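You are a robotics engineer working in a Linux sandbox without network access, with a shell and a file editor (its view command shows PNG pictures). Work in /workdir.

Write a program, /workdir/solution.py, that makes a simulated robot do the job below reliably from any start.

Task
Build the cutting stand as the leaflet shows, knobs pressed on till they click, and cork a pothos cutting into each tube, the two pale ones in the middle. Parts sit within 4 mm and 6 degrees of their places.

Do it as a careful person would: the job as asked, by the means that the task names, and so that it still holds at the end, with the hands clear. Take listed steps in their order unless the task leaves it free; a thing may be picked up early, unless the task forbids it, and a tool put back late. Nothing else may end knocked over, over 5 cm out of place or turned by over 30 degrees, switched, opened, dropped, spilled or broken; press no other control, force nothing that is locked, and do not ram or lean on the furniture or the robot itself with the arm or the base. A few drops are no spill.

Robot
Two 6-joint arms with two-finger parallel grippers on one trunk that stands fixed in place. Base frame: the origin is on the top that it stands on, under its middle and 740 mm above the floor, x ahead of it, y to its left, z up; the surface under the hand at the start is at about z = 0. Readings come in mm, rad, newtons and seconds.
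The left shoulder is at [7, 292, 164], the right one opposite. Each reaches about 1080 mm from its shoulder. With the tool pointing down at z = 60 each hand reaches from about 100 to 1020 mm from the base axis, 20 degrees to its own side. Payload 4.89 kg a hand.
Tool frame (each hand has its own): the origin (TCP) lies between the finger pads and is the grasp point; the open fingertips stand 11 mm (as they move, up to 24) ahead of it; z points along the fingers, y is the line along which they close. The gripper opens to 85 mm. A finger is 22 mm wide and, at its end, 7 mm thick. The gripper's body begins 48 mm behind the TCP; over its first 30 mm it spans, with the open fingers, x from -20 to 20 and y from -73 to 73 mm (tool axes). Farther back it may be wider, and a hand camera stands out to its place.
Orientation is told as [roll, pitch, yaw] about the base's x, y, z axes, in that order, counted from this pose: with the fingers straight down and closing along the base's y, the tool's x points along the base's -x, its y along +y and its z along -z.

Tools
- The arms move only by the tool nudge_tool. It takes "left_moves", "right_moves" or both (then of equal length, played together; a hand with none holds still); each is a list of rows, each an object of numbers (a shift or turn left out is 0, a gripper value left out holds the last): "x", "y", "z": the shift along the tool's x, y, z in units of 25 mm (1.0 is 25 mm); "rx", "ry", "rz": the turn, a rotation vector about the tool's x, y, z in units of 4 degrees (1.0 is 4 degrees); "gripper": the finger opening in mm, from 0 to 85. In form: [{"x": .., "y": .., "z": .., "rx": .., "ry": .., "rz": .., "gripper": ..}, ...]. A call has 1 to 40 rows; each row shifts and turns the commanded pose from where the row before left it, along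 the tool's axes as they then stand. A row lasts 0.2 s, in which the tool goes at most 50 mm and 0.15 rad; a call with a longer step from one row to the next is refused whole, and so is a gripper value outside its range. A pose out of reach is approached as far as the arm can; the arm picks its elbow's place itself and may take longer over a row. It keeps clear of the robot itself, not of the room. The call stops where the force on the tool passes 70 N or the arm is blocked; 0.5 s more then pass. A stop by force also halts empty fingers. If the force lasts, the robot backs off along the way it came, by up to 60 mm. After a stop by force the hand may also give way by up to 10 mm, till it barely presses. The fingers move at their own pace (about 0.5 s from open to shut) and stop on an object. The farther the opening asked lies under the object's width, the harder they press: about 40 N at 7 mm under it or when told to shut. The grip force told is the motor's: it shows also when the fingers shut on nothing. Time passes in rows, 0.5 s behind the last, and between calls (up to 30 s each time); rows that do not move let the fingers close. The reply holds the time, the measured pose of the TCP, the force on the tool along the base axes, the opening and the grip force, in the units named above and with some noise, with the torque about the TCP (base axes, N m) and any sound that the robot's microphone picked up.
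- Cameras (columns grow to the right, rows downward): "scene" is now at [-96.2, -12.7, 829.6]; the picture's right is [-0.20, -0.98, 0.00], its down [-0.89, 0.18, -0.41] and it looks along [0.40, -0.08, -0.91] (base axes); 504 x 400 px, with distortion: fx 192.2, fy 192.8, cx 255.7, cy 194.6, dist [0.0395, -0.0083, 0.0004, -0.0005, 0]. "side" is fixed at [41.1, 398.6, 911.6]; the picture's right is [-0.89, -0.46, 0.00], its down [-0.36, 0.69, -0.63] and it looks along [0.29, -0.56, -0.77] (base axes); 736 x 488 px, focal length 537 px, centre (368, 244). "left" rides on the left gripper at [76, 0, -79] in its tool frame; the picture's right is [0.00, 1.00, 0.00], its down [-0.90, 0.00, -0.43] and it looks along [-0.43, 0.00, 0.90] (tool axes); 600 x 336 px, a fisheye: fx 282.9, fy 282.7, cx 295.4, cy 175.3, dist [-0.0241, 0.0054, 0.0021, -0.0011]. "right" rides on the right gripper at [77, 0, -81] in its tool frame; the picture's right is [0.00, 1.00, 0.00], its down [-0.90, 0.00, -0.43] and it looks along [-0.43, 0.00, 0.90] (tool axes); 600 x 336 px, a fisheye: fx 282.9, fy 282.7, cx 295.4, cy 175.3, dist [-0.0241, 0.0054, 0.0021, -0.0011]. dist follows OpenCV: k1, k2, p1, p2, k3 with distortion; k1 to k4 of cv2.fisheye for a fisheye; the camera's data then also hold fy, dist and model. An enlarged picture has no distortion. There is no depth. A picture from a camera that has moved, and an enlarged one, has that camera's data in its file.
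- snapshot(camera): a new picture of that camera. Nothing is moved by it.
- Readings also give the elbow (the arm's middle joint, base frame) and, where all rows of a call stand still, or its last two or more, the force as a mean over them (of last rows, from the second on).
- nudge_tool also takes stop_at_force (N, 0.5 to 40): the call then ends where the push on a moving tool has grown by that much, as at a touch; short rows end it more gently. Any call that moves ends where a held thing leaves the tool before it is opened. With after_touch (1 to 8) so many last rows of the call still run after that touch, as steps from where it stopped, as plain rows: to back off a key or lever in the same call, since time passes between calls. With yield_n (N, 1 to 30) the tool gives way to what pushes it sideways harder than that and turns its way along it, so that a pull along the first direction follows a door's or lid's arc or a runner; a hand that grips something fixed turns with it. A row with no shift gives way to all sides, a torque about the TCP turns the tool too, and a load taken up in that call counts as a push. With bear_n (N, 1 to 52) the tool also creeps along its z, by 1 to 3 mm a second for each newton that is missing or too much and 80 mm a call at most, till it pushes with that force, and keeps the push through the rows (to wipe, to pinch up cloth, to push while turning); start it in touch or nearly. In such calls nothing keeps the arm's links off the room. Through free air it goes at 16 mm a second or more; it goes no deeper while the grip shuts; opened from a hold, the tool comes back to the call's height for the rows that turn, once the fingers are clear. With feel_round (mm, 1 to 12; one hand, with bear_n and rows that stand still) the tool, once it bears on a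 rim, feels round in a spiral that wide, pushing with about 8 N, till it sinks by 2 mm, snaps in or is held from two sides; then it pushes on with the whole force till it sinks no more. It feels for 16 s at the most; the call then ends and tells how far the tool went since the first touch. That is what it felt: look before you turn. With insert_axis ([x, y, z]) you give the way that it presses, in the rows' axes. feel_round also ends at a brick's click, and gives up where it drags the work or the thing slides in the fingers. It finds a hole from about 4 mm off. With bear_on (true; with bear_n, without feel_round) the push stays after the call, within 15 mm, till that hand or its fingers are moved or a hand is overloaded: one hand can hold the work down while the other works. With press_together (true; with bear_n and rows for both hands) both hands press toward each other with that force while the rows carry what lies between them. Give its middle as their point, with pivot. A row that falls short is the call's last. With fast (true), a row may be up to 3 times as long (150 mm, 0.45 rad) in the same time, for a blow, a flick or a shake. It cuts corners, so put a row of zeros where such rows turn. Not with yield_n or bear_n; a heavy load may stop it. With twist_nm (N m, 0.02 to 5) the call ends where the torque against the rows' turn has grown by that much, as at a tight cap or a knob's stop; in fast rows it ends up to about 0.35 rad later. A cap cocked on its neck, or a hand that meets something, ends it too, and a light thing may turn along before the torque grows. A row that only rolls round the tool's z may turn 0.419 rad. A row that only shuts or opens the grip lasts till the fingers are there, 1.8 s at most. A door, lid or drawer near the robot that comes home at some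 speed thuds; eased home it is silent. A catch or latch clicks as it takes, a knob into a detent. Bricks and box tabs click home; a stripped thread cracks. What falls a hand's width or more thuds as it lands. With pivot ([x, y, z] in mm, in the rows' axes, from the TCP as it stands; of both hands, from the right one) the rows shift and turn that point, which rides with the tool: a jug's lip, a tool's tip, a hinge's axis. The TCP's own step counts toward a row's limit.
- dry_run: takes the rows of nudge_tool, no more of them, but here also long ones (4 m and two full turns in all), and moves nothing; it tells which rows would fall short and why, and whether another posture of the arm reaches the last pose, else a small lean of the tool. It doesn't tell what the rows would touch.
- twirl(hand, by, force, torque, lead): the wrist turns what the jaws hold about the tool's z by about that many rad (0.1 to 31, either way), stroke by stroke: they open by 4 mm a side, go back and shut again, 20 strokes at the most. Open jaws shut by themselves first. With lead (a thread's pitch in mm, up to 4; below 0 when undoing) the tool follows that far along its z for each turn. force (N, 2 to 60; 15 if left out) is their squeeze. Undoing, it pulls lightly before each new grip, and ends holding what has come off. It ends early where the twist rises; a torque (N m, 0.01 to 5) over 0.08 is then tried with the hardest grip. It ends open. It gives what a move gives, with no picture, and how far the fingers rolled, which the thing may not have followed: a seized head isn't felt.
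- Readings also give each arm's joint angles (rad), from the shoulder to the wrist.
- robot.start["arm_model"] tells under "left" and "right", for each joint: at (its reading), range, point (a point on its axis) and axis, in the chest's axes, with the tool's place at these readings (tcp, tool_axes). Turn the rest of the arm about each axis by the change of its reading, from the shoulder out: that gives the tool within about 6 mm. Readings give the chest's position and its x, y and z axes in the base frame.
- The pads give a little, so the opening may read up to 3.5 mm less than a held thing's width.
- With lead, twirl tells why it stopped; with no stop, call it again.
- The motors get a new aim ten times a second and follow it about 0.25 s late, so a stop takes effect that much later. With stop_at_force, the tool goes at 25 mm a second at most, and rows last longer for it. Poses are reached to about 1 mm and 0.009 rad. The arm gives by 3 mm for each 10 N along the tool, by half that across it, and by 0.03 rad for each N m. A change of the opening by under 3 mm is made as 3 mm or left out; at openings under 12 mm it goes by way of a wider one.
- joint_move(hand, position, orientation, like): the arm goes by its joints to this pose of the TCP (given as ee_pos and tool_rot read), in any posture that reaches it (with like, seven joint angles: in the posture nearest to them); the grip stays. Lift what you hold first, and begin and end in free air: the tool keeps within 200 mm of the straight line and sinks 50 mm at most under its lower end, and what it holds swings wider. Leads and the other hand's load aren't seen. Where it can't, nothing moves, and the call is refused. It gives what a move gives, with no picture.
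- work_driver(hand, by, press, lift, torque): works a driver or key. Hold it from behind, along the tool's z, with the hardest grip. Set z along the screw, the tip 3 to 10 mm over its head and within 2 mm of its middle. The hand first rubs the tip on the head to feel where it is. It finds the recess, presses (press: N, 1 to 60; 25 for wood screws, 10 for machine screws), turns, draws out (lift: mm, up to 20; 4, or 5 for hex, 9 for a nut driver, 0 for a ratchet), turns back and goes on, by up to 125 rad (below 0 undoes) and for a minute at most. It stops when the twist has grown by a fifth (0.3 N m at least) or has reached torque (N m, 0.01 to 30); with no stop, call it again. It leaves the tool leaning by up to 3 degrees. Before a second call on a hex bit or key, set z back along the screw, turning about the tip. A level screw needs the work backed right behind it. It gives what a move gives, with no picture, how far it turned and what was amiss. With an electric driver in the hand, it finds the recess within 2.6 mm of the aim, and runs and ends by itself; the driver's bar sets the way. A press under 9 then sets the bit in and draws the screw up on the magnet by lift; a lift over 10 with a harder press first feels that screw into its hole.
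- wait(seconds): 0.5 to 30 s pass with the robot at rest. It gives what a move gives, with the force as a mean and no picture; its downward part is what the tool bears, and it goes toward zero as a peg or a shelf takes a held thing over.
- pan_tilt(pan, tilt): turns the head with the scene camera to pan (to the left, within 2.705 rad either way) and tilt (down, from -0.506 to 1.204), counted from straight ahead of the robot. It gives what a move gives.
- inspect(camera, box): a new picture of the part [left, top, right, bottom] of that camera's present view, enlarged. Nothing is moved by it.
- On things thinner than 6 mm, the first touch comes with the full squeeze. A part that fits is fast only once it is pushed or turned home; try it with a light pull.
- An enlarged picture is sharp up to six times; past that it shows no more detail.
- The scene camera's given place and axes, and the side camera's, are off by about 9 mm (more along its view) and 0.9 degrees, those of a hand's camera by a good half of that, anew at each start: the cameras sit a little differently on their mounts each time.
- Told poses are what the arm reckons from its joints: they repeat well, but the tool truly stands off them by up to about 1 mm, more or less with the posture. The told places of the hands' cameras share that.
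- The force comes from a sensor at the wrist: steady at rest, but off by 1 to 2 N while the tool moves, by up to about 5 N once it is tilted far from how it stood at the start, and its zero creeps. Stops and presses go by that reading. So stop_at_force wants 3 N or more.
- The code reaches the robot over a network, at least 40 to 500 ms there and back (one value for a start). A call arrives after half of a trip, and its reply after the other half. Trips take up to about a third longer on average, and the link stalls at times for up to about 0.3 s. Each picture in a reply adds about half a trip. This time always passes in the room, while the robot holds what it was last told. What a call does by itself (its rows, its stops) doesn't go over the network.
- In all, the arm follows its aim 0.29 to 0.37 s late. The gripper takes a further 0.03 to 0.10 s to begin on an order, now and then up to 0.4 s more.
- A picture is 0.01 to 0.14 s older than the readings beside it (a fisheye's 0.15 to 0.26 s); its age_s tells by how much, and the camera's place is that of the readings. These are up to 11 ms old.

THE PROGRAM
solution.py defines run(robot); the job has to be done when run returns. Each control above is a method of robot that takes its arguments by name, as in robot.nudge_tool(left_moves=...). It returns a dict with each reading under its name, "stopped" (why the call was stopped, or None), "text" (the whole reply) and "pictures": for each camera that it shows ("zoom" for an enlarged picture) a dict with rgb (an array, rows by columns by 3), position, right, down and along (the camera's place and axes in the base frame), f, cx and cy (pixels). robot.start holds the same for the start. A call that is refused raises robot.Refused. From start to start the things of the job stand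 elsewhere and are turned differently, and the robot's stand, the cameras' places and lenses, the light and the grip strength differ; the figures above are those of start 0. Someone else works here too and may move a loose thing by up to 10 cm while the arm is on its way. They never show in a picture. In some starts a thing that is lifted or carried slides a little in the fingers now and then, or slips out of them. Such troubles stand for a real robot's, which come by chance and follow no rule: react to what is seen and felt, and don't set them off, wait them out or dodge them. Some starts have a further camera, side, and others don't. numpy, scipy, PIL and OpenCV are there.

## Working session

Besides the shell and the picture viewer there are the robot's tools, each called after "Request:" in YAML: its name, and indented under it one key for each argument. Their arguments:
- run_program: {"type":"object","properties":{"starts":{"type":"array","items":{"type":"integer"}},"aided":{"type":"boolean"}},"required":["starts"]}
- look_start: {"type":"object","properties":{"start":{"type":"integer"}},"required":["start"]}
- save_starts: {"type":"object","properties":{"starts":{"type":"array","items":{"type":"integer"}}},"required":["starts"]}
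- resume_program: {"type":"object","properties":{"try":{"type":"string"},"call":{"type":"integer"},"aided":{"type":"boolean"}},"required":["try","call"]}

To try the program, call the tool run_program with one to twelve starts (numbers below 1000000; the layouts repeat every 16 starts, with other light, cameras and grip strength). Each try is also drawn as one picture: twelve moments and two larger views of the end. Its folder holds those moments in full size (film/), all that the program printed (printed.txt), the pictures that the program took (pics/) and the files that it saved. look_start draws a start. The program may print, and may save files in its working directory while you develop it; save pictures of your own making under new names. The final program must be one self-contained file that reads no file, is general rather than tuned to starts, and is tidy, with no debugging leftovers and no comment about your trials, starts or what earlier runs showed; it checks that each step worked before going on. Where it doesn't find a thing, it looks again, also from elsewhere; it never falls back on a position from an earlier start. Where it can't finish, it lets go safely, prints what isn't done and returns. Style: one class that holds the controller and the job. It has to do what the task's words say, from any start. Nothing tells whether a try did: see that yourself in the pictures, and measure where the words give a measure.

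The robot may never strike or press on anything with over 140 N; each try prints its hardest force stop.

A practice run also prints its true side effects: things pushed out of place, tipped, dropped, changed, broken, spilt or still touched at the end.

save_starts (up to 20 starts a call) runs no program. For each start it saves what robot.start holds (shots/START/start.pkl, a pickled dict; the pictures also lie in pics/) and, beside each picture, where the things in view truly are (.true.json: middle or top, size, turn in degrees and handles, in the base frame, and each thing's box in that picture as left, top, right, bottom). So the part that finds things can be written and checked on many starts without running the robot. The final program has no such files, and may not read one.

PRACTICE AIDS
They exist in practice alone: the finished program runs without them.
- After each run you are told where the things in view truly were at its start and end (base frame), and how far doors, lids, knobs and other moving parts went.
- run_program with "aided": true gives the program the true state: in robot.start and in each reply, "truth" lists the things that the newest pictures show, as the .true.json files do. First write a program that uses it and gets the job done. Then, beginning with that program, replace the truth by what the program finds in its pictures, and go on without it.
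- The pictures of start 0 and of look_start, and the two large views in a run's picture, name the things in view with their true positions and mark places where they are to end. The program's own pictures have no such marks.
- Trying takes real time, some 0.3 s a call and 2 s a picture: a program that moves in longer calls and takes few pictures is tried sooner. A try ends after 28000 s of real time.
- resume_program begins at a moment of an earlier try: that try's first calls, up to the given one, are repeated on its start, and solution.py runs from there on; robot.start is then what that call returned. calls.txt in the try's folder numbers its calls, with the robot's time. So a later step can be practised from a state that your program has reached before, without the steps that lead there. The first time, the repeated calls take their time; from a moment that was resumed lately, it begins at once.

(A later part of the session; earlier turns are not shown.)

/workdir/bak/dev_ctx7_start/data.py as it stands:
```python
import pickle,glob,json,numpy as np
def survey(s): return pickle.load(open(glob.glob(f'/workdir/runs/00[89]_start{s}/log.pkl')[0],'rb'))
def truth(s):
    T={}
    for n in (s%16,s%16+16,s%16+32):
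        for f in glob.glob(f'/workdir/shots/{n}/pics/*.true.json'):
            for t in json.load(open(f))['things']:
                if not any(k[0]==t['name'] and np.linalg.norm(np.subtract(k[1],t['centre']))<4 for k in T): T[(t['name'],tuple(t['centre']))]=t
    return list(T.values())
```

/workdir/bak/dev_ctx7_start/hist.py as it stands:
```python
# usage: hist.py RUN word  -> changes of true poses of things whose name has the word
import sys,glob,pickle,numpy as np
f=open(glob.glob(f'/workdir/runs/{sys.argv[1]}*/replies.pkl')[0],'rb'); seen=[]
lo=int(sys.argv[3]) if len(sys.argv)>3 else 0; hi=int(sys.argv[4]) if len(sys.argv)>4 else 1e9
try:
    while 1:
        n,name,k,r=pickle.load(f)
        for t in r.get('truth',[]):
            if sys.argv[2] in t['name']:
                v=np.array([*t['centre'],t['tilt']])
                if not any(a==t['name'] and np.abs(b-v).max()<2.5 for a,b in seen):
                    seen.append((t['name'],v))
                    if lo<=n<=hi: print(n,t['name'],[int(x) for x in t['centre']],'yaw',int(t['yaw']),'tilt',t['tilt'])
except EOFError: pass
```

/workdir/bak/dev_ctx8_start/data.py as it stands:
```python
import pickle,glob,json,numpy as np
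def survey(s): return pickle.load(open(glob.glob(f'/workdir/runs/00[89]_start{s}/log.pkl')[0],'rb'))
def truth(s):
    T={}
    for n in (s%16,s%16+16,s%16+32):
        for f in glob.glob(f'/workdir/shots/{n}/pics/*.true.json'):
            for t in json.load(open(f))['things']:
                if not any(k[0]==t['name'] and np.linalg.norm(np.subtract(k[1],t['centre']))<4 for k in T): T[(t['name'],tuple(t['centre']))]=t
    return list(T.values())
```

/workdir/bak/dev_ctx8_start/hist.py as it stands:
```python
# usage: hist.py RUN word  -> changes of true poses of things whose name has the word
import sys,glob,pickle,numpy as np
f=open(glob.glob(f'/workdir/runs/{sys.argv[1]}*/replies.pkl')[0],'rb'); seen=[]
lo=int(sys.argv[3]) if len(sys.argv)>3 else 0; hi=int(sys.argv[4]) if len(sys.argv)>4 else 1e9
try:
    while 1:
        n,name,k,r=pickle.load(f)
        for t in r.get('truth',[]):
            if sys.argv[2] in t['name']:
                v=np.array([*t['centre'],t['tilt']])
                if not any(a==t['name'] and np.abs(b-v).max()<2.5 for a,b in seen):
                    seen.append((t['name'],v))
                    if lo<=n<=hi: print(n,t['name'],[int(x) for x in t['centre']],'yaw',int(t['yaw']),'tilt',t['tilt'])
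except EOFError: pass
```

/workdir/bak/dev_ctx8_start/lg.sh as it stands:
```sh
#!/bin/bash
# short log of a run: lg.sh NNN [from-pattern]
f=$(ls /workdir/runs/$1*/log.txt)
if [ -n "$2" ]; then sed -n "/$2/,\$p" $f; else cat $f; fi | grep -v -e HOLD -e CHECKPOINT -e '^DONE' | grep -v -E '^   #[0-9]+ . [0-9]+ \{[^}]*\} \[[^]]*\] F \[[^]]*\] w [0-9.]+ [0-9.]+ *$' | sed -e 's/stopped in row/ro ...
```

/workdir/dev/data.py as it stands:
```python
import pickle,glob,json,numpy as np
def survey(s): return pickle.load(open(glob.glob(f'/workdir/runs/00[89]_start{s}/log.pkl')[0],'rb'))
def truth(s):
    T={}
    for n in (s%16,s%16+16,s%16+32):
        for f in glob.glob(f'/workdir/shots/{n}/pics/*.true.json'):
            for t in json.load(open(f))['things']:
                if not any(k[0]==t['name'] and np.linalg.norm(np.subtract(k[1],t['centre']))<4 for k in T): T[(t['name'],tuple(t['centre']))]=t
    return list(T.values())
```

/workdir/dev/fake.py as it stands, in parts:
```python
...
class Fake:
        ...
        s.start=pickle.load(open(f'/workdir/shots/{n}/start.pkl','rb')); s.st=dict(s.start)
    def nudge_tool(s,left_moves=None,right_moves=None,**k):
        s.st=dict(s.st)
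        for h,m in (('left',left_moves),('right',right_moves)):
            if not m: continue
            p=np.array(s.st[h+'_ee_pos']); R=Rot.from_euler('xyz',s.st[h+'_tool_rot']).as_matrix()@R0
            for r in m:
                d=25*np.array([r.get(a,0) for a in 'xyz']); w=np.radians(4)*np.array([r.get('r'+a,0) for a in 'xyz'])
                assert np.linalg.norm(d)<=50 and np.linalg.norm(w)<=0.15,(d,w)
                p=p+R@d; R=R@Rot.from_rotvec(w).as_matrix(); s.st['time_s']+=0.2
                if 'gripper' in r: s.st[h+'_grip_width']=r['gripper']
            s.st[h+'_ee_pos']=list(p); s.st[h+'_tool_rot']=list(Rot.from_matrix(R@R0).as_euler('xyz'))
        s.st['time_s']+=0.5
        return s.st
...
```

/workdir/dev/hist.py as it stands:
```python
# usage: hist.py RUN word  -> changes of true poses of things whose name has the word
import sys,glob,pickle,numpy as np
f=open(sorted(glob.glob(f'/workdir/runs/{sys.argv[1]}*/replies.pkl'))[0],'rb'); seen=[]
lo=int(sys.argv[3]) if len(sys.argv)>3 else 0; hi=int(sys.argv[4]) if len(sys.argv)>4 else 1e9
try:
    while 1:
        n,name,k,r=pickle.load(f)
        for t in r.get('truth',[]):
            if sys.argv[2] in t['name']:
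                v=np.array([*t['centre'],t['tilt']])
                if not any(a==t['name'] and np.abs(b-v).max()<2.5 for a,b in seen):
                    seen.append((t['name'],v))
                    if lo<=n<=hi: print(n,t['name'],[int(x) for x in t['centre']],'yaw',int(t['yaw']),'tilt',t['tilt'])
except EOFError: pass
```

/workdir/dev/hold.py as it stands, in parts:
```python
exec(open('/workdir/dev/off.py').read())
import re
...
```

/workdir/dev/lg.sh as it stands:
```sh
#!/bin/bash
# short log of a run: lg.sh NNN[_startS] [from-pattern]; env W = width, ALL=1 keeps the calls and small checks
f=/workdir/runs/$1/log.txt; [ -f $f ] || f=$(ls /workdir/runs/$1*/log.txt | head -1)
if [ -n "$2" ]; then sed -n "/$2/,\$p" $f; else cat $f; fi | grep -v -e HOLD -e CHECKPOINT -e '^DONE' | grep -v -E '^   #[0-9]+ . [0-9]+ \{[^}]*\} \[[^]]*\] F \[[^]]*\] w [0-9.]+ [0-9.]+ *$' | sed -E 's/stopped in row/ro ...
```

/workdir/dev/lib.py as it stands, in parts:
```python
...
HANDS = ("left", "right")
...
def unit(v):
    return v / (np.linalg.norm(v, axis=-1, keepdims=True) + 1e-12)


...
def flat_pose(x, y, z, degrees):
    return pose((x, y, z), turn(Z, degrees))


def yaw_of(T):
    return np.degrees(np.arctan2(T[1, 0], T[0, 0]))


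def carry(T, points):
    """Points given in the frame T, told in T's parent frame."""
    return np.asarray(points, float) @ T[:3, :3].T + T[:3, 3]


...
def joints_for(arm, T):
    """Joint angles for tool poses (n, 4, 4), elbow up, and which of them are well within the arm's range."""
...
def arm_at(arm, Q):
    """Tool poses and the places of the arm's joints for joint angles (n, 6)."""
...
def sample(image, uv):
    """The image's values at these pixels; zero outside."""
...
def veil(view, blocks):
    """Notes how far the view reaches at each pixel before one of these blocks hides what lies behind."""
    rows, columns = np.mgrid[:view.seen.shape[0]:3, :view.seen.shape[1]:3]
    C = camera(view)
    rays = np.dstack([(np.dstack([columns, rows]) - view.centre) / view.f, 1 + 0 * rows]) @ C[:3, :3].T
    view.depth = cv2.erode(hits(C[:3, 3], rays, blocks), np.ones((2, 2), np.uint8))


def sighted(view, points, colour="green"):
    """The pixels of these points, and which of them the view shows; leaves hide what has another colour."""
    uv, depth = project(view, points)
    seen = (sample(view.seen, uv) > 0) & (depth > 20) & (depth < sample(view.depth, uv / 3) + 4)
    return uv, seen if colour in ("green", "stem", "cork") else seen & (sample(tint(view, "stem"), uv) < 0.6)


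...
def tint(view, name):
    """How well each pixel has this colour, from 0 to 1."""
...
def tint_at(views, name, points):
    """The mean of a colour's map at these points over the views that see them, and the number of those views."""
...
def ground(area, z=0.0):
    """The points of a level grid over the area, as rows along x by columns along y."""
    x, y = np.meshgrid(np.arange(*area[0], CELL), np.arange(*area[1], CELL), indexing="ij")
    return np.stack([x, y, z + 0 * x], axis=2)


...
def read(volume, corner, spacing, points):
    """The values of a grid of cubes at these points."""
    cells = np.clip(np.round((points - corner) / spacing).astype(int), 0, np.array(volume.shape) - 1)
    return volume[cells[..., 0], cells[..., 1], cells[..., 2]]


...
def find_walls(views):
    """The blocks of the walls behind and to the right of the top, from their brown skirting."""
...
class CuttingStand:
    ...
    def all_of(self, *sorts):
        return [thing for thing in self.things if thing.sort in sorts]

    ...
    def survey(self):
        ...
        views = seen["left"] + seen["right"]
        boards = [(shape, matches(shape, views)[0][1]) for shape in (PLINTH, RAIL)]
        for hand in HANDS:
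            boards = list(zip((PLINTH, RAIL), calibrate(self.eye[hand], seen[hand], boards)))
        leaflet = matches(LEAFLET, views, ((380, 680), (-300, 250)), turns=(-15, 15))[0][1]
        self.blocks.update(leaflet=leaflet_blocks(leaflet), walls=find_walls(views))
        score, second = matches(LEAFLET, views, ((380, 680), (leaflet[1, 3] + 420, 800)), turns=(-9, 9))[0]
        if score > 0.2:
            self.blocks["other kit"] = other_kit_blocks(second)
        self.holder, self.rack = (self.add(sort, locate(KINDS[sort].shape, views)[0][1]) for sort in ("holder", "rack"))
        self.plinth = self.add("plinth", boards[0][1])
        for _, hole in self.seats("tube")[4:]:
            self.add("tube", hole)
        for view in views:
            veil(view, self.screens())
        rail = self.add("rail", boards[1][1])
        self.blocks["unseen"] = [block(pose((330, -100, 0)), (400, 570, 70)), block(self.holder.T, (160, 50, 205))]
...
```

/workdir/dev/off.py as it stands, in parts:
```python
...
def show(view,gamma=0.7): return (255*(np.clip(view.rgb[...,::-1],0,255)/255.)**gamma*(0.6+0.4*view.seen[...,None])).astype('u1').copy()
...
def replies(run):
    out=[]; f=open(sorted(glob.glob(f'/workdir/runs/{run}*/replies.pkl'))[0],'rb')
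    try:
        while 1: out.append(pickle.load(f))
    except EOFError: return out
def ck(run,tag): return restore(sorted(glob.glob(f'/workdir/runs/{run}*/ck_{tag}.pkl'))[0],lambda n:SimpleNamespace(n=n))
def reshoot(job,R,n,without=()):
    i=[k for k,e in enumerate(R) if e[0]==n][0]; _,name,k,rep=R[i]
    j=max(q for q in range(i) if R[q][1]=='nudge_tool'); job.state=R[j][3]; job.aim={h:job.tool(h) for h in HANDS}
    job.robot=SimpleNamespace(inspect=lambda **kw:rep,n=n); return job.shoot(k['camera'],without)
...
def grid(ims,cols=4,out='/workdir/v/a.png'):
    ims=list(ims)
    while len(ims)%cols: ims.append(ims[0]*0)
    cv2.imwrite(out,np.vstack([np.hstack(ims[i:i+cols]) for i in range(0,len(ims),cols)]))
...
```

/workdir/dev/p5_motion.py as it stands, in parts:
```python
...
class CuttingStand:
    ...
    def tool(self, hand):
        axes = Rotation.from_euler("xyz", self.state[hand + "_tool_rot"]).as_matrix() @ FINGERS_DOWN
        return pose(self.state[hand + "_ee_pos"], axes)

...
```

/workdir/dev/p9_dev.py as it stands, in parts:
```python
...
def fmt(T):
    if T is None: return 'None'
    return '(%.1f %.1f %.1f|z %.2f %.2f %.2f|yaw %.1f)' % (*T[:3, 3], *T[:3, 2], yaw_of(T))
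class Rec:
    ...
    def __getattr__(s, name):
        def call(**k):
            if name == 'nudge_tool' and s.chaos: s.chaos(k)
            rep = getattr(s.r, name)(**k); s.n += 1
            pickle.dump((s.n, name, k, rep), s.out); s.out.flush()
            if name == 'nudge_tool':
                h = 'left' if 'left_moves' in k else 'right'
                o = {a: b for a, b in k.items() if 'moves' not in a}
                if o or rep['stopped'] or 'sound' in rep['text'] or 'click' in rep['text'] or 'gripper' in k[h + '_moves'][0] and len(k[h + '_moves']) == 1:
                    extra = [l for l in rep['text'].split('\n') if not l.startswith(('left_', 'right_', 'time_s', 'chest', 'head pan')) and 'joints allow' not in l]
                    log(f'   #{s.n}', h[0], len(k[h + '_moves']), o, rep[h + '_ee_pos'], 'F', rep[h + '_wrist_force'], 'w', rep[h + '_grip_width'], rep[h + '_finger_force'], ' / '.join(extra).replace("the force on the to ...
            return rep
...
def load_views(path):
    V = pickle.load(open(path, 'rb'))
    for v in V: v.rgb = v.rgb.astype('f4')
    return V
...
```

```bash
cd /workdir && cat > /tmp/a.py <<'E'
exec(open('/workdir/dev/off.py').read())
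for run,ns,tag in (('034_start30',(1,2,3,4,5,287,288,291,292,501,502,504),'s9'),('034_start12',(358,359,360),'s9')):
    R=replies(run); job=ck(run,tag)
    print(run,'bases',job.arms['left'].base,job.arms['right'].base)
    for k,b in job.blocks.items():
        if k in('walls','leaflet','other kit','holder 0','rack 1'):
            print(' ',k,[(np.round(x[0][:3,3]).tolist(),round(yaw_of(x[0])),np.round(x[1]).tolist()) for x in b])
    for e in R:
        if e[0] in ns and e[1]=='nudge_tool':
            h='left' if 'left_moves' in e[2] else 'right'
            job.state=e[3]; T=job.tool(h); Q=joints_for(job.arms[h],T[None])[0]; j=arm_at(job.arms[h],Q)[1]
            print(e[0],h,np.round(T[:3,3]),'z',np.round(T[:3,2],2),'Q',np.round(Q[0],2),'knee',np.round(j.knee[0]),'fore',np.round(j.fore[0]),'wrist',np.round(j.wrist[0]), 'side',np.round(j.side[0],2))
E
python3 /tmp/a.py; ls runs/034_start30/pics | head -5; sed -n 215,232p runs/034_start30/log.txt | cut -c1-150
```

```text
034_start30 bases [ 59.9 420.1 163.8] [  59.9 -419.9  163.8]
  leaflet [([546.0, 52.0, 133.0], 5, [1.0, 210.0, 153.0]), ([642.0, 61.0, 132.0], 5, [20.0, 60.0, 132.0]), ([568.0, 54.0, 0.0], 5, [95.0, 210.0, 4.0])]
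  walls [([1260.0, 0.0, 0.0], 0, [500.0, 3000.0, 3000.0]), ([0.0, -1041.0, 0.0], 0, [3000.0, 500.0, 3000.0])]
  other kit [([555.0, 663.0, 133.0], 0, [1.0, 210.0, 153.0]), ([652.0, 663.0, 132.0], 0, [20.0, 60.0, 132.0]), ([577.0, 663.0, 0.0], 0, [95.0, 210.0, 4.0]), ([317.0, 813.0, 0.0], 0, [170.0, 330.0, 22.0]), ([332.0, 963.0, 0.0], 0, [150.0, 200.0, 130.0])]
  holder 0 [([240.0, -196.0, 96.0], 177, [150.0, 22.0, 6.0]), ([240.0, -196.0, 4.0], 177, [150.0, 35.0, 4.0]), ([384.0, -202.0, 49.0], 177, [6.0, 22.0, 41.0]), ([96.0, -189.0, 49.0], 177, [6.0, 22.0, 41.0])]
  rack 1 [([333.0, 364.0, 21.0], 15, [115.0, 35.0, 21.0])]
1 left [297. 396. 577.] z [ 0. -0. -1.] Q [-0.5  -0.45  1.25  0.8   1.57 -0.  ] knee [-102.  331.  546.] fore [144. 466. 819.] wrist [296. 397. 819.] side [ 0.48 -0.88 -0.  ]
2 right [ 256. -269.  420.] z [ 0.   -0.39 -0.92] Q [ 0.45 -0.46  1.73  1.09  1.93 -0.92] knee [-110. -503.  545.] fore [ 226. -339.  661.] wrist [ 256. -175.  643.] side [-0.44  0.9   0.  ]
3 right [ 257. -270.  419.] z [ 0.   -0.39 -0.92] Q [ 0.45 -0.46  1.73  1.09  1.93 -0.94] knee [-111. -503.  544.] fore [ 226. -339.  660.] wrist [ 256. -175.  642.] side [-0.44  0.9   0.  ]
4 right [ 515. -330.  412.] z [-0.43  0.   -0.9 ] Q [-0.08  0.19  1.14  0.88  1.6  -0.07] knee [ 139. -426.  581.] fore [ 519. -457.  674.] wrist [ 620. -331.  631.] side [ 0.08  1.   -0.  ]
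288 left [442. 230. 377.] z [-0.82 -0.06 -0.57] Q [0.07 0.34 1.14 0.53 1.45 0.94] knee [203. 410. 564.] fore [592. 382. 597.] wrist [640. 244. 515.] side [-0.07 -1.    0.  ]
291 left [440. 223. 376.] z [-0.82 -0.04 -0.57] Q [0.09 0.35 1.13 0.52 1.46 0.99] knee [206. 407. 563.] fore [595. 371. 595.] wrist [640. 233. 513.] side [-0.09 -1.    0.  ]
292 left [407. 236. 354.] z [-0.6  -0.43 -0.67] Q [-0.11  0.04  1.54  0.81  1.2   1.47] knee [ 78. 422. 588.] fore [467. 466. 585.] wrist [554. 341. 516.] side [ 0.11 -0.99 -0.  ]
502 left [427. 201. 382.] z [-0.88 -0.29 -0.38] Q [0.03 0.37 1.19 0.4  1.25 1.93] knee [212. 416. 561.] fore [604. 406. 565.] wrist [640. 271. 474.] side [-0.03 -1.    0.  ]
504 left [425. 195. 377.] z [-0.89 -0.26 -0.38] Q [0.05 0.37 1.19 0.41 1.26 1.85] knee [215. 412. 560.] fore [606. 393. 561.] wrist [640. 257. 470.] side [-0.05 -1.    0.  ]
034_start12 bases [ 60.  419.8 163.8] [  60.  -420.2  163.8]
  leaflet [([618.0, -54.0, 133.0], 0, [1.0, 210.0, 153.0]), ([715.0, -53.0, 132.0], 0, [20.0, 60.0, 132.0]), ([640.0, -53.0, 0.0], 0, [95.0, 210.0, 4.0])]
  walls [([1236.0, 0.0, 0.0], 0, [500.0, 3000.0, 3000.0]), ([0.0, -1185.0, 0.0], 0, [3000.0, 500.0, 3000.0])]
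  other kit [([606.0, 516.0, 133.0], 0, [1.0, 210.0, 153.0]), ([703.0, 516.0, 132.0], 0, [20.0, 60.0, 132.0]), ([628.0, 516.0, 0.0], 0, [95.0, 210.0, 4.0]), ([368.0, 666.0, 0.0], 0, [170.0, 330.0, 22.0]), ([383.0, 816.0, 0.0], 0, [150.0, 200.0, 130.0])]
  holder 0 [([353.0, -321.0, 96.0], 0, [150.0, 22.0, 6.0]), ([353.0, -321.0, 4.0], 0, [150.0, 35.0, 4.0]), ([209.0, -322.0, 49.0], 0, [6.0, 22.0, 41.0]), ([497.0, -321.0, 49.0], 0, [6.0, 22.0, 41.0])]
  rack 1 [([414.0, 212.0, 21.0], 0, [115.0, 35.0, 21.0])]
358 left [296. 396. 577.] z [ 0. -0. -1.] Q [-0.51 -0.45  1.26  0.8   1.57 -0.01] knee [-103.  330.  546.] fore [143. 466. 818.] wrist [296. 397. 819.] side [ 0.48 -0.88 -0.  ]
359 right [ 548. -341.  148.] z [-0.12  0.16 -0.98] Q [-0.19  0.13  1.93  1.91  1.43 -0.27] knee [ 115. -431.  585.] fore [ 455. -494.  400.] wrist [ 577. -381.  386.] side [ 0.18  0.98 -0.  ]
360 right [ 536. -338.  102.] z [ 0.02 -0.13 -0.99] Q [-0.05  0.14  2.1   2.27  1.7  -0.81] knee [ 121. -423.  584.] fore [ 426. -437.  339.] wrist [ 532. -308.  342.] side [ 0.05  1.   -0.  ]
000_left.json
000_left.png
000_right.json
000_right.png
000_scene.json
   #275 r 1 {} [458.6, -301.6, 98.3] F [-0.7, 0.7, 0.0] w 48.7 0.0 hardest press of base, trunk or arm so far: 62 N / stops so far: 2
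  in place 1.0
   #278 r 10 {'stop_at_force': 5} [461.7, -311.2, 27.3] F [-0.4, 0.7, 0.2] w 48.7 0.2 hardest press of base, trunk or arm so far: 62 N / stops so far:
   #279 r 1 {} [461.7, -311.2, 27.3] F [-0.4, 0.7, 0.2] w 32.9 0.2 hardest press of base, trunk or arm so far: 62 N / stops so far: 2
   #280 r 1 {} [461.6, -311.2, 27.2] F [-0.5, 0.5, 0.2] w 30.1 0.1 hardest press of base, trunk or arm so far: 62 N / stops so far: 2
   #281 r 1 {} [461.7, -311.2, 27.2] F [-0.5, 0.5, 0.1] w 26.7 0.1 hardest press of base, trunk or arm so far: 62 N / stops so far: 2
   #282 r 1 {} [461.7, -311.2, 27.4] F [-0.5, 0.9, 1.0] w 23.6 2.4 hardest press of base, trunk or arm so far: 62 N / stops so far: 2
  HOLD0 cutting 15 284 [0.466, -0.0, -0.8848, 8.2987, -0.0, -1.0, 0.0, 0.0, -0.8848, 0.0, -0.466, 17.2846]
  HOLD cutting 15 287 [0.466, -0.0, -0.8848, 8.2987, -0.0, -1.0, 0.0, 0.0, -0.8848, 0.0, -0.466, 17.2846]
  track rail 7 0.59 [-0.09  0.03  0.27]
   #288 l 14 {} [441.9, 229.9, 377.2] F [0.5, -1.3, 0.2] w 85.2 0.1 the left wrist leant on something, up to 24 N / hardest press of base, trunk or ar
   #289 l 11 {} [441.8, 228.4, 376.7] F [1.7, -1.4, 0.3] w 85.2 0.1 the left wrist leant on something, up to 39 N / hardest press of base, trunk or ar
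   #290 l 16 {} [441.8, 226.6, 377.0] F [1.1, -1.3, 0.4] w 85.2 0.0 the left wrist leant on something, up to 18 N / hardest press of base, trunk or ar
   #291 l 9 {} [440.5, 223.3, 375.9] F [1.1, -1.2, 0.1] w 85.2 0.1 the left wrist leant on something, up to 70 N / hardest press of base, trunk or arm
  see hold 3 0.84 [ 0.6  1.  -1.2  0.   1.3 -0. ] [(0.84, 1), (0.55, 6), (0.56, 9), (0.01, 28), (0.06, 28), (0.01, 44), (0.03, 44), (0.01, 60), (0.12,
   #297 r 2 {'stop_at_force': 8} [299.9, 192.2, 261.2] F [1.9, -1.0, 1.7] w 23.6 2.1 hardest press of base, trunk or arm so far: 62 N / stops so far: 
   #298 r 19 {'stop_at_force': 4} [299.7, 192.3, 175.1] F [1.9, -0.7, 2.8] w 23.6 2.7 hardest press of base, trunk or arm so far: 62 N / stops so far:
  left to go 4.9
```

View /workdir/runs/034_start30/film.png

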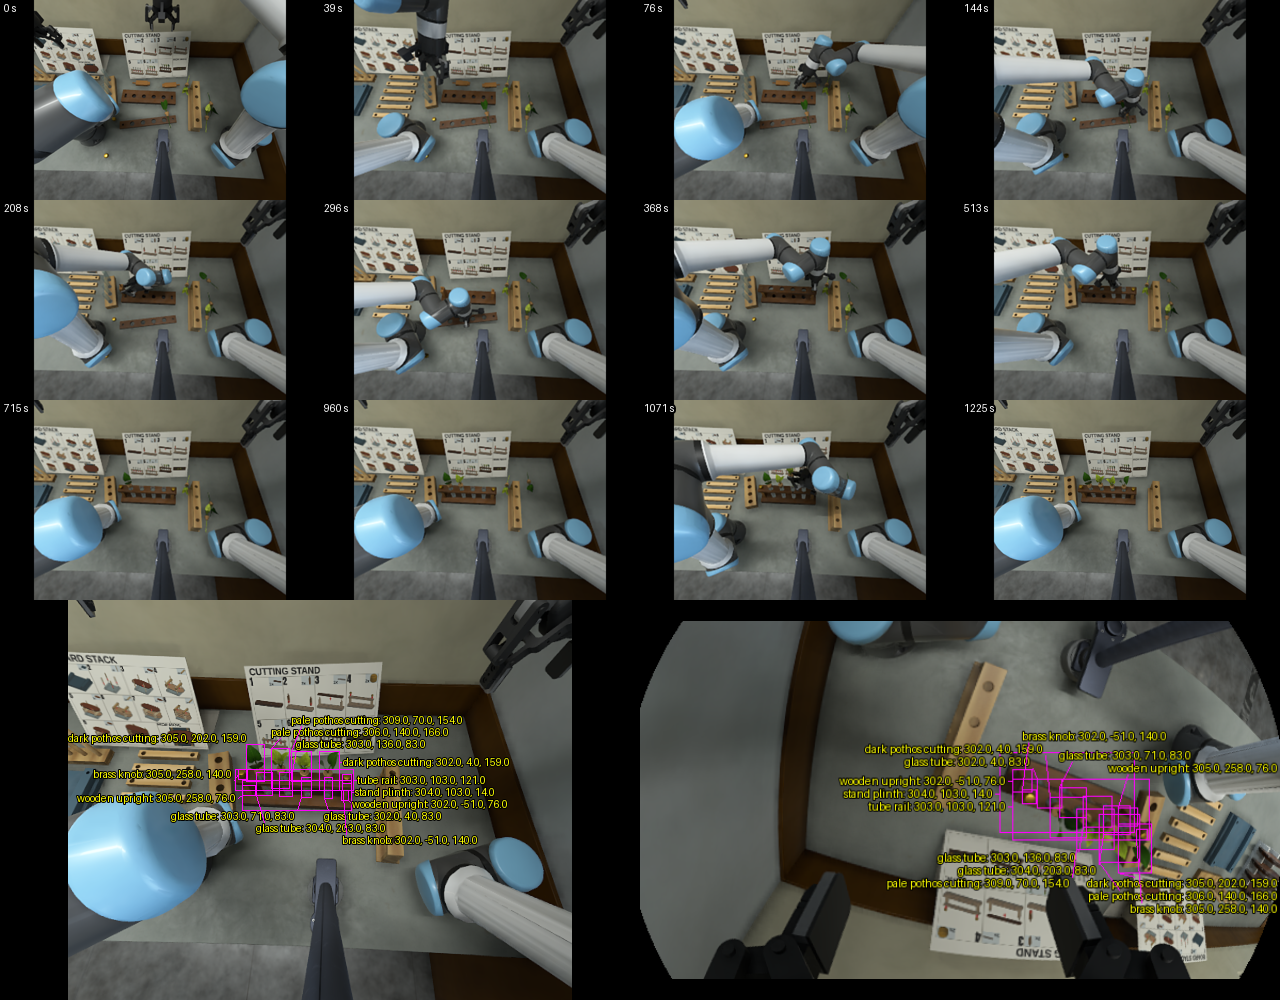

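```bash
cd /workdir && cat dev/world.py | head -50; cat dev/data.py; W=200 ALL=1 dev/lg.sh 034_start12 | grep -n "leant" ; sed -n 240,275p runs/034_start12/log.txt | cut -c1-170 | grep -v HOLD
```

```text
exec(open('/workdir/dev/off.py').read())
from fake import Fake
def finger_mask(pic,mount,opening):
    T=told_camera(pic)@np.linalg.inv(mount); b=np.vstack([pad_balls(opening),hand_balls(opening)[7:]])
    return np.column_stack([carry(T,b[:,:3]),b[:,3]+6])
W={}
for s in range(16):
    job=CuttingStand(Fake(s)); seen={h:[] for h in HANDS}
    for l in survey(s): seen[l['hand']].append(make_view(l['pic'],job.eye[l['hand']],[finger_mask(l['pic'],l['mount'],85)]))
    views=seen['left']+seen['right']
    boards=[(shape,matches(shape,views)[0][1]) for shape in (PLINTH,RAIL)]
    for h in HANDS: boards=list(zip((PLINTH,RAIL),calibrate(job.eye[h],seen[h],boards)))
    leaflet=matches(LEAFLET,views,((380,680),(-300,250)),turns=(-15,15))[0][1]
    job.blocks.update(leaflet=leaflet_blocks(leaflet),walls=find_walls(views))
    score,second=matches(LEAFLET,views,((380,680),(leaflet[1,3]+420,800)),turns=(-9,9))[0]
    if score>0.2: job.blocks['other kit']=other_kit_blocks(second)
    tt=truth(s); H=[t for t in tt if 'holder' in t['name']]
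    sh,Hf=locate(HOLDER,views)[0]
    Ht=flat_pose(*H[0]['centre'][:2],0,H[0]['yaw']+90) if H else Hf
    job.holder=job.add('holder',Ht); job.rack=job.add('rack',locate(RACK,views)[0][1]); job.plinth=job.add('plinth',boards[0][1])
    for _,hole in job.seats('tube')[4:]: job.add('tube',hole)
    for v in views: veil(v,job.screens())
    job.add('rail',boards[1][1]); job.blocks['unseen']=[]
    LOG=open('/dev/null','w')
    for sort in ('upright','cutting'): job.discover(sort,views,TABLE,heights=[0])
    for t in tt:
        if 'knob' in t['name']: job.add('knob',flat_pose(*t['centre'][:2],0,0))
    LOG=sys.stdout
    print(s,'holder',round(sh,2),np.round(Hf[:2,3]),np.round(Ht[:2,3]),'base',job.arms['right'].base.round(),'walls',job.blocks['walls'][0][0][0,3]-500,job.blocks['walls'][1][0][1,3]+500,'n',[len(job.all_of(x)) for x in ('upright','knob','cutting')])
    for t in tt:
        if 'pothos' in t['name']:
            c=min(job.all_of('cutting'),key=lambda c:np.linalg.norm(c.T[:3,3]-t['centre'])); e=np.linalg.norm(c.T[:3,3]-t['centre'])
            if e>12: print('   MISSING',t['name'],t['centre'],t['yaw'],t['tilt'],round(e))
    W[s]=dict(things=[(t.sort,t.T,t.shade) for t in job.things],blocks={k:job.blocks[k] for k in ('leaflet','walls','other kit') if k in job.blocks})
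    pickle.dump(W,open('/workdir/dev/worlds.pkl','wb'))
import pickle,glob,json,numpy as np
def survey(s): return pickle.load(open(glob.glob(f'/workdir/runs/00[89]_start{s}/log.pkl')[0],'rb'))
def truth(s):
    T={}
    for n in (s%16,s%16+16,s%16+32):
        for f in glob.glob(f'/workdir/shots/{n}/pics/*.true.json'):
            for t in json.load(open(f))['things']:
                if not any(k[0]==t['name'] and np.linalg.norm(np.subtract(k[1],t['centre']))<4 for k in T): T[(t['name'],tuple(t['centre']))]=t
    return list(T.values())
153: #359 r 18 {} [548.0, -341.1, 148.5] F [-0.2, 0.1, -0.1] w 85.2 0.0 the right upper arm leant on something, up to 88 N / hardest press of base, trunk or arm so far: 82 N / stops so far: 1 / row 17 (ri
  examine cutting 14 (540.8 -329.9 12.8|z 0.03 0.99 0.11|yaw -91.5) 0.88 [0.8 0.3]
ASIDE cutting 14 None
SHOVE 22 3.34 [-65.  -0.   0.]
  examine cutting 13 (424.1 -258.4 65.7|z -0.08 0.70 -0.71|yaw 96.8) 0.82 [1.5 0.9]
ASIDE cutting 13 1.78
  reach cutting 13 right w 27 49 tilt 90 (429.2 -243.9 68.2|z -0.43 -0.66 -0.61|yaw -83.7) score 1.78 [ 0.  0. 60.]
   #324 r 1 {} [434.3, -264.5, 168.3] F [0.4, -0.6, 0.0] w 49.2 0.1 
  in place 0.93
   #327 r 10 {'stop_at_force': 5} [429.6, -244.2, 68.2] F [2.0, -2.6, 0.8] w 49.2 0.0 
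   #328 r 1 {} [429.6, -244.1, 68.2] F [2.1, -3.1, 1.0] w 33.3 0.0 
   #329 r 1 {} [429.6, -244.1, 68.2] F [2.0, -3.0, 0.9] w 30.0 0.1 
   #330 r 1 {} [429.6, -244.1, 68.2] F [1.8, -2.7, 0.9] w 27.3 0.1 
   #331 r 1 {} [429.7, -244.1, 68.4] F [2.5, -3.0, 1.9] w 24.3 2.7 
   #336 r 10 {'stop_at_force': 4} [210.1, -75.0, 28.4] F [0.1, 0.4, 0.0] w 24.0 1.9 
   #337 r 1 {} [210.1, -75.0, 28.3] F [-0.1, 0.4, 0.3] w 48.9 0.0 
  set down cutting 13 (210.0 -80.0 17.0|z 0.00 0.99 0.12|yaw -90.0)
  examine cutting 14 (541.1 -329.9 13.7|z 0.03 0.99 0.11|yaw -91.8) 0.88 [0.9 0.1]
ASIDE cutting 14 None
SHOVE 22 3.35 [-65.  -0.   0.]
  reach holder 0 left w 44 66 tilt 0 (353.3 -321.1 110.1|z 0.00 0.00 -1.00|yaw -179.8) score 3.35 [-65.  -0.   0.]
   #346 l 1 {} [296.1, 396.4, 576.5] F [0.4, 0.5, 0.7] w 66.3 0.1 
  in place 1.0
   #349 l 10 {'stop_at_force': 10} [353.8, -321.2, 109.5] F [0.1, 0.3, 0.4] w 66.3 0.1 
   #350 l 1 {} [353.7, -320.8, 109.8] F [-0.3, 1.4, 2.5] w 44.1 29.8 
   #351 l 13 {'stop_at_force': 10} [289.2, -321.2, 109.8] F [1.6, 1.4, 0.8] w 44.1 30.6 
   #352 l 1 {} [289.0, -321.4, 109.7] F [0.5, 0.4, 0.2] w 66.3 0.0 
  follow holder 0 (289.0 -321.7 0.0|z 0.00 0.00 1.00|yaw -0.1) 0.98 [0.5 0.3]
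   #359 r 18 {} [548.0, -341.1, 148.5] F [-0.2, 0.1, -0.1] w 85.2 0.0 the right upper arm leant on something, up to 88 N / hardest press of base, trunk or arm so far: 82 
  examine cutting 14 (541.1 -329.8 13.1|z 0.03 0.99 0.11|yaw -91.8) 0.87 [0.6 0.2]
  reach cutting 14 right w 27 49 tilt 68 (541.5 -318.2 26.8|z -0.01 -0.27 -0.96|yaw -92.0) score 3.41 [ 0.  0. 60.]
   #366 r 1 {} [532.5, -351.1, 101.4] F [0.8, -0.2, -1.1] w 49.2 0.1 hardest press of base, trunk or arm so far: 82 N / stops so far: 1
  in place 1.0
   #369 r 10 {'stop_at_force': 5} [541.5, -318.9, 26.6] F [1.0, -1.0, 0.2] w 49.2 0.0 hardest press of base, trunk or arm so far: 82 N / stops so far: 1
   #370 r 1 {} [541.5, -318.8, 26.3] F [0.9, -1.1, 0.2] w 33.3 0.0 hardest press of base, trunk or arm so far: 82 N / stops so far: 1
   #371 r 1 {} [541.5, -318.7, 26.3] F [0.8, -1.2, 0.5] w 30.3 0.1 hardest press of base, trunk or arm so far: 82 N / stops so far: 1
```

```bash
cd /workdir && python3 dev/hist.py 034_start12 holder | tail -12; cat > /tmp/a.py <<'E'
exec(open('/workdir/dev/off.py').read())
R=replies('034_start12'); job=ck('034_start12','s11')
print(job.robot.n,[ (t.name,fmt(t.T)) for t in job.all_of('cutting','holder')])
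for e in R:
    if e[0] in (359,360): print(e[3]['text'][:1200]); print(e[2]['right_moves'][-2:])
    if e[0] in (357,361): print([(t['name'],t['centre'],t['yaw'],t['tilt']) for t in e[3].get('truth',[]) if 'holder' in t['name'] or 'pothos' in t['name']])
E
python3 /tmp/a.py; grep CHECKP runs/034_start12/log.txt | tail -5
```

```text
1 cutting holder [354, -320, 51] yaw -90 tilt 0
12 tube holder [414, 212, 21] yaw -90 tilt 0
351 cutting holder [290, -321, 51] yaw -90 tilt 0
430 [('holder 0', '(289.0 -321.7 0.0|z 0.00 0.00 1.00|yaw -0.1)'), ('cutting 12', '(348.3 -10.6 155.0|z 0.00 0.00 1.00|yaw 175.0)'), ('cutting 13', '(210.0 -80.0 17.0|z 0.00 0.99 0.12|yaw -90.0)'), ('cutting 14', '(342.5 -76.3 155.0|z 0.00 0.00 1.00|yaw -170.0)'), ('cutting 15', '(354.1 55.2 155.0|z 0.00 0.00 1.00|yaw -35.0)')]
[('dark pothos cutting', [211.0, -75.0, 14.0], 173.0, 83), ('pale pothos cutting', [341.0, -11.0, 154.0], 179.0, 0), ('pale pothos cutting', [541.0, -330.0, 19.0], -152.0, 83), ('dark pothos cutting', [353.0, 56.0, 159.0], -53.0, 0), ('cutting holder', [290.0, -321.0, 51.0], -90.0, 0)]
time_s: 981.5
left_ee_pos: [296.4, 396.4, 576.5]
left_tool_rot: [-0.004, -0.002, 0.499]
left_wrist_force: [0.2, 0.1, 0.2]
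left_torque: [-0.03, 0.04, 0.01]
left_grip_width: 85.2
left_finger_force: 0.1
left_joint angles: [-0.503, -0.454, 0.0, 1.257, 0.805, 1.567, -0.005]
left_elbow: [-99.8, 324.1, 546.0]
right_ee_pos: [548.0, -341.1, 148.5]
right_tool_rot: [0.175, 0.107, 0.082]
right_wrist_force: [-0.2, 0.1, -0.1]
right_torque: [0.0, 0.0, -0.04]
right_grip_width: 85.2
right_finger_force: 0.0
right_joint angles: [-0.187, 0.133, 0.0, 1.93, 1.915, 1.431, -0.271]
right_elbow: [117.0, -424.0, 585.0]
right joints allow a turn about the tool's z of: [3.316, -2.793]
the right upper arm leant on something, up to 88 N
chest position: [-0.0, -0.2, 163.8]
chest axes: [[1.0, 0.0, 0.0002], [0.0, 1.0, -0.0004], [-0.0002, 0.0004, 1.0]]
head pan, tilt: [-0.253, 1.026]
hardest press of base, trunk or arm so far: 82 N
stops so far: 1
stopped in row 17 (right hand): the arm was blocked (upper arm on something outside); the commanded pose is now the measured one
[{'x': -0.0004503803562108721, 'y': -0.309948810241327, 'z': 0.4845049919947948, 'rx': -0.09263650517507821, 'ry': 0.0016750356284181234, 'rz': 0.09595663560416917}, {'x': 0.0, 'y': 0.0, 'z': 0.0, 'rx': -3.09157061166018e-17, 'ry': -1.7798512126326603e-16, 'rz': 3.680389408420441e-18}]
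time_s: 984.4
left_ee_pos: [296.3, 396.3, 576.6]
left_tool_rot: [-0.004, -0.002, 0.499]
left_wrist_force: [0.5, 0.4, 0.4]
left_torque: [-0.06, 0.06, 0.01]
left_grip_width: 85.2
left_finger_force: 0.1
left_joint angles: [-0.504, -0.454, 0.0, 1.257, 0.803, 1.567, -0.005]
left_elbow: [-99.8, 324.1, 546.0]
right_ee_pos: [536.3, -337.9, 101.5]
right_tool_rot: [-0.102, 0.075, 0.764]
right_wrist_force: [0.6, -0.8, -0.2]
right_torque: [0.12, 0.09, -0.02]
right_grip_width: 85.2
right_finger_force: 0.0
right_joint angles: [-0.047, 0.143, 0.0, 2.103, 2.269, 1.695, -0.817]
right_elbow: [121.1, -416.0, 585.2]
right joints allow a turn about the tool's z of: [3.84, -2.094]
the right upper arm leant on something, up to 35 N
chest position: [-0.0, -0.2, 163.8]
chest axes: [[1.0, 0.0, 0.0], [0.0, 1.0, 0.0], [0.0, 0.0, 1.0]]
head pan, tilt: [-0.253, 1.026]
hardest press of base, trunk or arm so far: 82 N
stops so far: 1
[{'x': 0.014374799258059082, 'y': 0.03381978080407942, 'z': 0.07220295096682156, 'rx': 0.25452969415436827, 'ry': 0.045289265046828286, 'rz': -0.5427108227199072}, {'x': 0.0, 'y': 0.0, 'z': 0.0, 'rx': 2.112745484904675e-17, 'ry': 4.1633392839661434e-17, 'rz': 4.954062734871233e-16}]
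[('dark pothos cutting', [211.0, -75.0, 14.0], 173.0, 83), ('pale pothos cutting', [341.0, -11.0, 154.0], 179.0, 0), ('pale pothos cutting', [541.0, -330.0, 19.0], -152.0, 83), ('dark pothos cutting', [353.0, 56.0, 159.0], -53.0, 0), ('cutting holder', [291.0, -322.0, 51.0], -90.0, 0)]
CHECKPOINT s8 call 252 t 646.0
CHECKPOINT s9 call 282 t 725.1
CHECKPOINT s10 call 311 t 800.8
CHECKPOINT s11 call 430 t 1164.0
CHECKPOINT s12 call 459 t 1246.2
```

```bash
cd /workdir && python3 dev/hist.py 031_start1 holder | head -5; cat > /tmp/a.py <<'E'
exec(open('/workdir/dev/off.py').read())
def local(job,hand,Q,H):
    arm=job.arms[hand]; T,j=arm_at(arm,Q[None]); side=j.side[0]; u=unit(j.knee[0]-arm.base); v=np.cross(side,u)*arm.sign
    pts=np.array([(x,y,102) for x in np.r_[-150:151:4] for y in (-22,-11,0,11,22)]); P=carry(H,pts)-arm.base
    L=np.column_stack([P@side,P@v,P@u]); r=np.hypot(L[:,1],L[:,2]); 
    out=[]
    for lo,hi in ((40,100),(100,150),(150,180),(180,200),(200,215),(215,230)):
        m=(L[:,0]>lo)&(L[:,0]<=hi)
        if m.any(): k=np.argmin(np.where(m,r,999)); out.append((np.round(L[k]).tolist(),round(r[k])))
    return out
for run,ns,H in (('034_start12',(359,360),flat_pose(290,-321,0,0)),('031_start1',(58,59,60),None)):
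    R=replies(run); job=ck(run,'stock')
    if H is None: H=job.holder.T; print(fmt(H))
    for e in R:
        if e[0] in ns and e[1]=='nudge_tool':
            Q=np.array(e[3]['right_joint angles'])[[0,1,3,4,5,6]]; print(run,e[0],Q[:2],local(job,'right',Q,H),[l for l in e[3]['text'].split('\n') if 'leant' in l])
# all near passes without contact
for run in sorted(glob.glob('/workdir/runs/03[1-4]_*')):
    run=run.split('/')[-1]; R=replies(run); job=ck(run,'stock'); H=job.holder.T; best=[]
    for e in R:
        for t in e[3].get('truth',[]):
            if t['name']=='cutting holder': H=flat_pose(*t['centre'][:2],0,t['yaw']+90)
        if e[1]=='nudge_tool':
            for h in HANDS:
                Q=np.array(e[3][h+'_joint angles'])[[0,1,3,4,5,6]]
                o=[x for x in local(job,h,Q,H) if x[0][0]<216]
                if o: m=min(o,key=lambda x:x[1]); best.append((m[1],m[0],e[0],'leant' in e[3]['text']))
    print(run,sorted(best)[:4])
E
python3 /tmp/a.py
```

```text
2 tube holder [293, 184, 21] yaw -90 tilt 0
13 cutting holder [354, -320, 51] yaw -90 tilt 0
59 cutting holder [361, -323, 51] yaw -89 tilt 0
034_start12 359 [-0.187  0.133] [([91.0, 72.0, -53.0], 89), ([134.0, 64.0, -54.0], 83), ([150.0, 149.0, -42.0], 155), ([180.0, 305.0, -22.0], 306)] ['the right upper arm leant on something, up to 88 N']
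034_start12 360 [-0.047  0.143] [([92.0, 84.0, -50.0], 98), ([125.0, 82.0, -51.0], 97)] ['the right upper arm leant on something, up to 35 N']
(353.0 -320.1 0.0|z 0.00 0.00 1.00|yaw 0.1)
031_start1 59 [-0.742 -0.222] [([178.0, 16.0, -67.0], 69), ([186.0, 9.0, -66.0], 66), ([203.0, 26.0, -70.0], 74), ([216.0, 40.0, -73.0], 83)] ['the right upper arm leant on something, up to 82 N']
031_start1 60 [0.997 0.112] [] ['the right upper arm leant on something, up to 15 N']
031_start0 [(107, [154.0, 99.0, -40.0], 399, False), (112, [151.0, 82.0, -76.0], 338, False), (112, [151.0, 94.0, -62.0], 331, False), (112, [151.0, 94.0, -62.0], 332, False)]
031_start1 [(70, [188.0, 18.0, -68.0], 59, True), (91, [180.0, 71.0, -57.0], 104, False), (98, [175.0, 82.0, -54.0], 101, False), (99, [175.0, 89.0, -42.0], 102, False)]
031_start2 [(88, [178.0, 62.0, -61.0], 384, False), (97, [173.0, 85.0, -48.0], 408, False), (98, [173.0, 57.0, -80.0], 456, False), (103, [170.0, 91.0, -48.0], 417, False)]
032_start0 [(80, [170.0, 40.0, -70.0], 409, False), (81, [170.0, 29.0, -75.0], 416, False), (81, [170.0, 41.0, -70.0], 410, False), (81, [170.0, 41.0, -70.0], 411, False)]
032_start1 [(85, [181.0, 14.0, -84.0], 569, False), (85, [181.0, 22.0, -82.0], 567, False), (85, [181.0, 52.0, -67.0], 644, False), (98, [174.0, 77.0, -60.0], 227, False)]
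032_start15 [(71, [187.0, 4.0, -71.0], 539, False), (71, [187.0, 31.0, -64.0], 551, False), (72, [184.0, 15.0, -71.0], 538, False), (72, [185.0, 15.0, -71.0], 537, False)]
033_start1 [(109, [162.0, 39.0, -102.0], 414, False), (112, [160.0, 102.0, -47.0], 171, False), (118, [156.0, 109.0, -44.0], 168, False), (118, [156.0, 114.0, -31.0], 169, False)]
033_start12 [(117, [161.0, 73.0, -91.0], 56, False), (126, [154.0, 9.0, -125.0], 34, False), (127, [153.0, 120.0, -41.0], 40, False), (128, [152.0, 120.0, -46.0], 52, False)]
033_start3 [(131, [209.0, 127.0, -33.0], 399, False), (139, [213.0, 134.0, -34.0], 291, False), (141, [211.0, 109.0, -90.0], 34, False), (141, [211.0, 136.0, -38.0], 4, False)]
033_start8 [(78, [174.0, 24.0, -74.0], 374, False), (78, [174.0, 27.0, -73.0], 480, False), (79, [174.0, 29.0, -73.0], 124, False), (79, [174.0, 49.0, -62.0], 430, False)]
034_start12 [(84, [133.0, 65.0, -54.0], 359, True), (87, [131.0, 66.0, -57.0], 364, False), (87, [131.0, 66.0, -57.0], 366, False), (89, [130.0, 76.0, -46.0], 387, False)]
034_start20 [(68, [211.0, -6.0, -67.0], 75, False), (68, [211.0, 6.0, -67.0], 74, False), (81, [214.0, 24.0, -77.0], 65, False), (91, [210.0, 46.0, -79.0], 79, False)]
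034_start29 [(185, [210.0, 181.0, -38.0], 404, False), (187, [208.0, 182.0, -41.0], 413, False), (187, [208.0, 186.0, -17.0], 406, False), (187, [208.0, 186.0, -17.0], 407, False)]
034_start30 [(63, [213.0, 23.0, -58.0], 4, True), (75, [210.0, 3.0, -75.0], 333, False), (77, [209.0, 56.0, -53.0], 285, False), (77, [209.0, 61.0, -47.0], 278, False)]
```

```bash
cd /workdir && cat > /tmp/a.py <<'E'
exec(open('/workdir/dev/off.py').read())
import time
ims=[]
for run in sorted(glob.glob('/workdir/runs/03[1-4]_*')):
    name=run.split('/')[-1]; job=ck(name,'stock'); V=load_views(run+'/views_survey.pkl')
    V=[v for v in V if v.told[2,3]>370]
    for v in V: veil(v,job.blocks['leaflet']+job.blocks.get('other kit',[])[:3])
    w=find_walls(V); o=job.blocks['walls']
    print(name,len(V),'old',o[0][0][0,3]-497,o[1][0][1,3]+497,'new',w[0][0][0,3]-497,w[1][0][1,3]+497,'leaflet',np.round(job.blocks['leaflet'][2][0][:2,3]))
    if name[-2:] in('30','12','29','20'):
        b,c=tint_at(V,'skirting',ground(((100,900),(-850,400)))); im=np.dstack([b*255,b*255,np.where(c>0,b*255,120)]).astype('u1')[::-1,::-1]; ims.append(np.ascontiguousarray(im))
grid(ims[:4],2)
W=pickle.load(open('/workdir/dev/worlds.pkl','rb'))
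print([(s,W[s]['blocks']['walls'][0][0][0,3]-497,W[s]['blocks']['walls'][1][0][1,3]+497) for s in W])
E
python3 /tmp/a.py | sed 's/np.float64//g'
```

```text
031_start0 11 old 748.0 -694.0 new 745.0 -694.0 leaflet [ 637. -119.]
031_start1 11 old 739.0 -688.0 new 739.0 -688.0 leaflet [631. -38.]
031_start2 11 old 739.0 -688.0 new 739.0 -688.0 leaflet [631. -54.]
032_start0 11 old 748.0 -691.0 new 745.0 -691.0 leaflet [ 634. -119.]
032_start1 11 old 736.0 -688.0 new 736.0 -688.0 leaflet [631. -38.]
032_start15 11 old 739.0 -691.0 new 739.0 -691.0 leaflet [631. -62.]
033_start1 11 old 736.0 -688.0 new 739.0 -688.0 leaflet [631. -38.]
033_start12 11 old 739.0 -688.0 new 739.0 -688.0 leaflet [640. -53.]
033_start3 11 old 745.0 -592.0 new 745.0 -592.0 leaflet [637.  64.]
033_start8 11 old 742.0 -691.0 new 742.0 -691.0 leaflet [631. -32.]
034_start12 11 old 739.0 -688.0 new 739.0 -688.0 leaflet [640. -53.]
034_start20 11 old 739.0 -589.0 new 739.0 -589.0 leaflet [610. 109.]
034_start29 11 old 742.0 -688.0 new 742.0 -688.0 leaflet [628. -45.]
034_start30 11 old 763.0 -544.0 new 763.0 -541.0 leaflet [568.  54.]
[(0, (748.0), (-691.0)), (1, (736.0), (-688.0)), (2, (739.0), (-688.0)), (3, (742.0), (-592.0)), (4, (739.0), (-592.0)), (5, (739.0), (-589.0)), (6, (739.0), (-688.0)), (7, (736.0), (-589.0)), (8, (739.0), (-691.0)), (9, (757.0), (-637.0)), (10, (742.0), (-688.0)), (11, (739.0), (-553.0)), (12, (739.0), (-688.0)), (13, (739.0), (-688.0)), (14, (685.0), (-538.0)), (15, (739.0), (-691.0))]
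```

View /workdir/v/a.png

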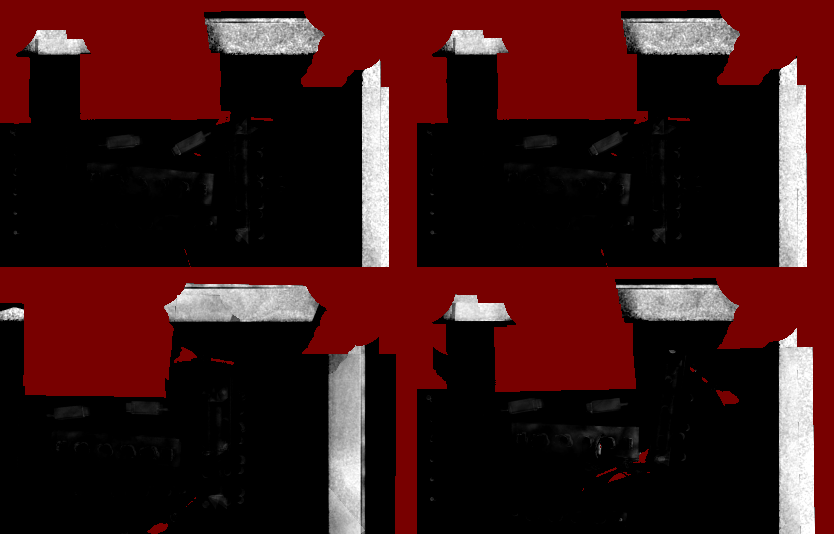

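```bash
cd /workdir && cat > /tmp/a.py <<'E'
exec(open('/workdir/dev/off.py').read())
run='/workdir/runs/034_start30'; job=ck('034_start30','stock'); V=load_views(run+'/views_survey.pkl'); V=[v for v in V if v.told[2,3]>370]
for v in V: veil(v,job.blocks['leaflet']+job.blocks.get('other kit',[])[:3])
b,c=tint_at(V,'skirting',ground(((100,900),(-850,400)))); im=np.dstack([b*255,b*255,np.where(c>0,b*255,120)]).astype('u1')[::-1,::-1]
v=[v for v in V if v.told[1,3]<-200 and v.told[0,3]>400][0]
P=np.array([(x,-400,0) for x in range(660,860,15)]); uv,seen=sighted(v,P); tint(v,'skirting')
print([(int(p[0]),int(h),round(float(s),2),np.round(c).astype(int).tolist()) for p,h,s,c in zip(P,sample(v.maps['hue'],uv),sample(v.maps['saturation'],uv),sample(v.rgb,uv))])
cv2.imwrite('/workdir/v/a.png',np.hstack([cv2.resize(im,None,fx=600/im.shape[0],fy=600/im.shape[0])[:600,:900],show(v)]))
E
python3 /tmp/a.py | sed 's/np.float64//g'
```

```text
[(660, 20, 0.01, [68, 67, 67]), (675, 2, 0.03, [56, 56, 55]), (690, 47, 0.66, [23, 15, 7]), (705, 43, 0.72, [35, 22, 9]), (720, 42, 0.71, [34, 22, 9]), (735, 41, 0.66, [32, 21, 9]), (750, 45, 0.67, [29, 19, 9]), (765, 43, 0.77, [31, 19, 7]), (780, 39, 0.57, [23, 16, 7]), (795, 17, 0.13, [68, 66, 58]), (810, 19, 0.12, [74, 71, 63]), (825, 18, 0.13, [77, 74, 65]), (840, 20, 0.13, [81, 77, 68]), (855, 15, 0.1, [69, 66, 58])]
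```

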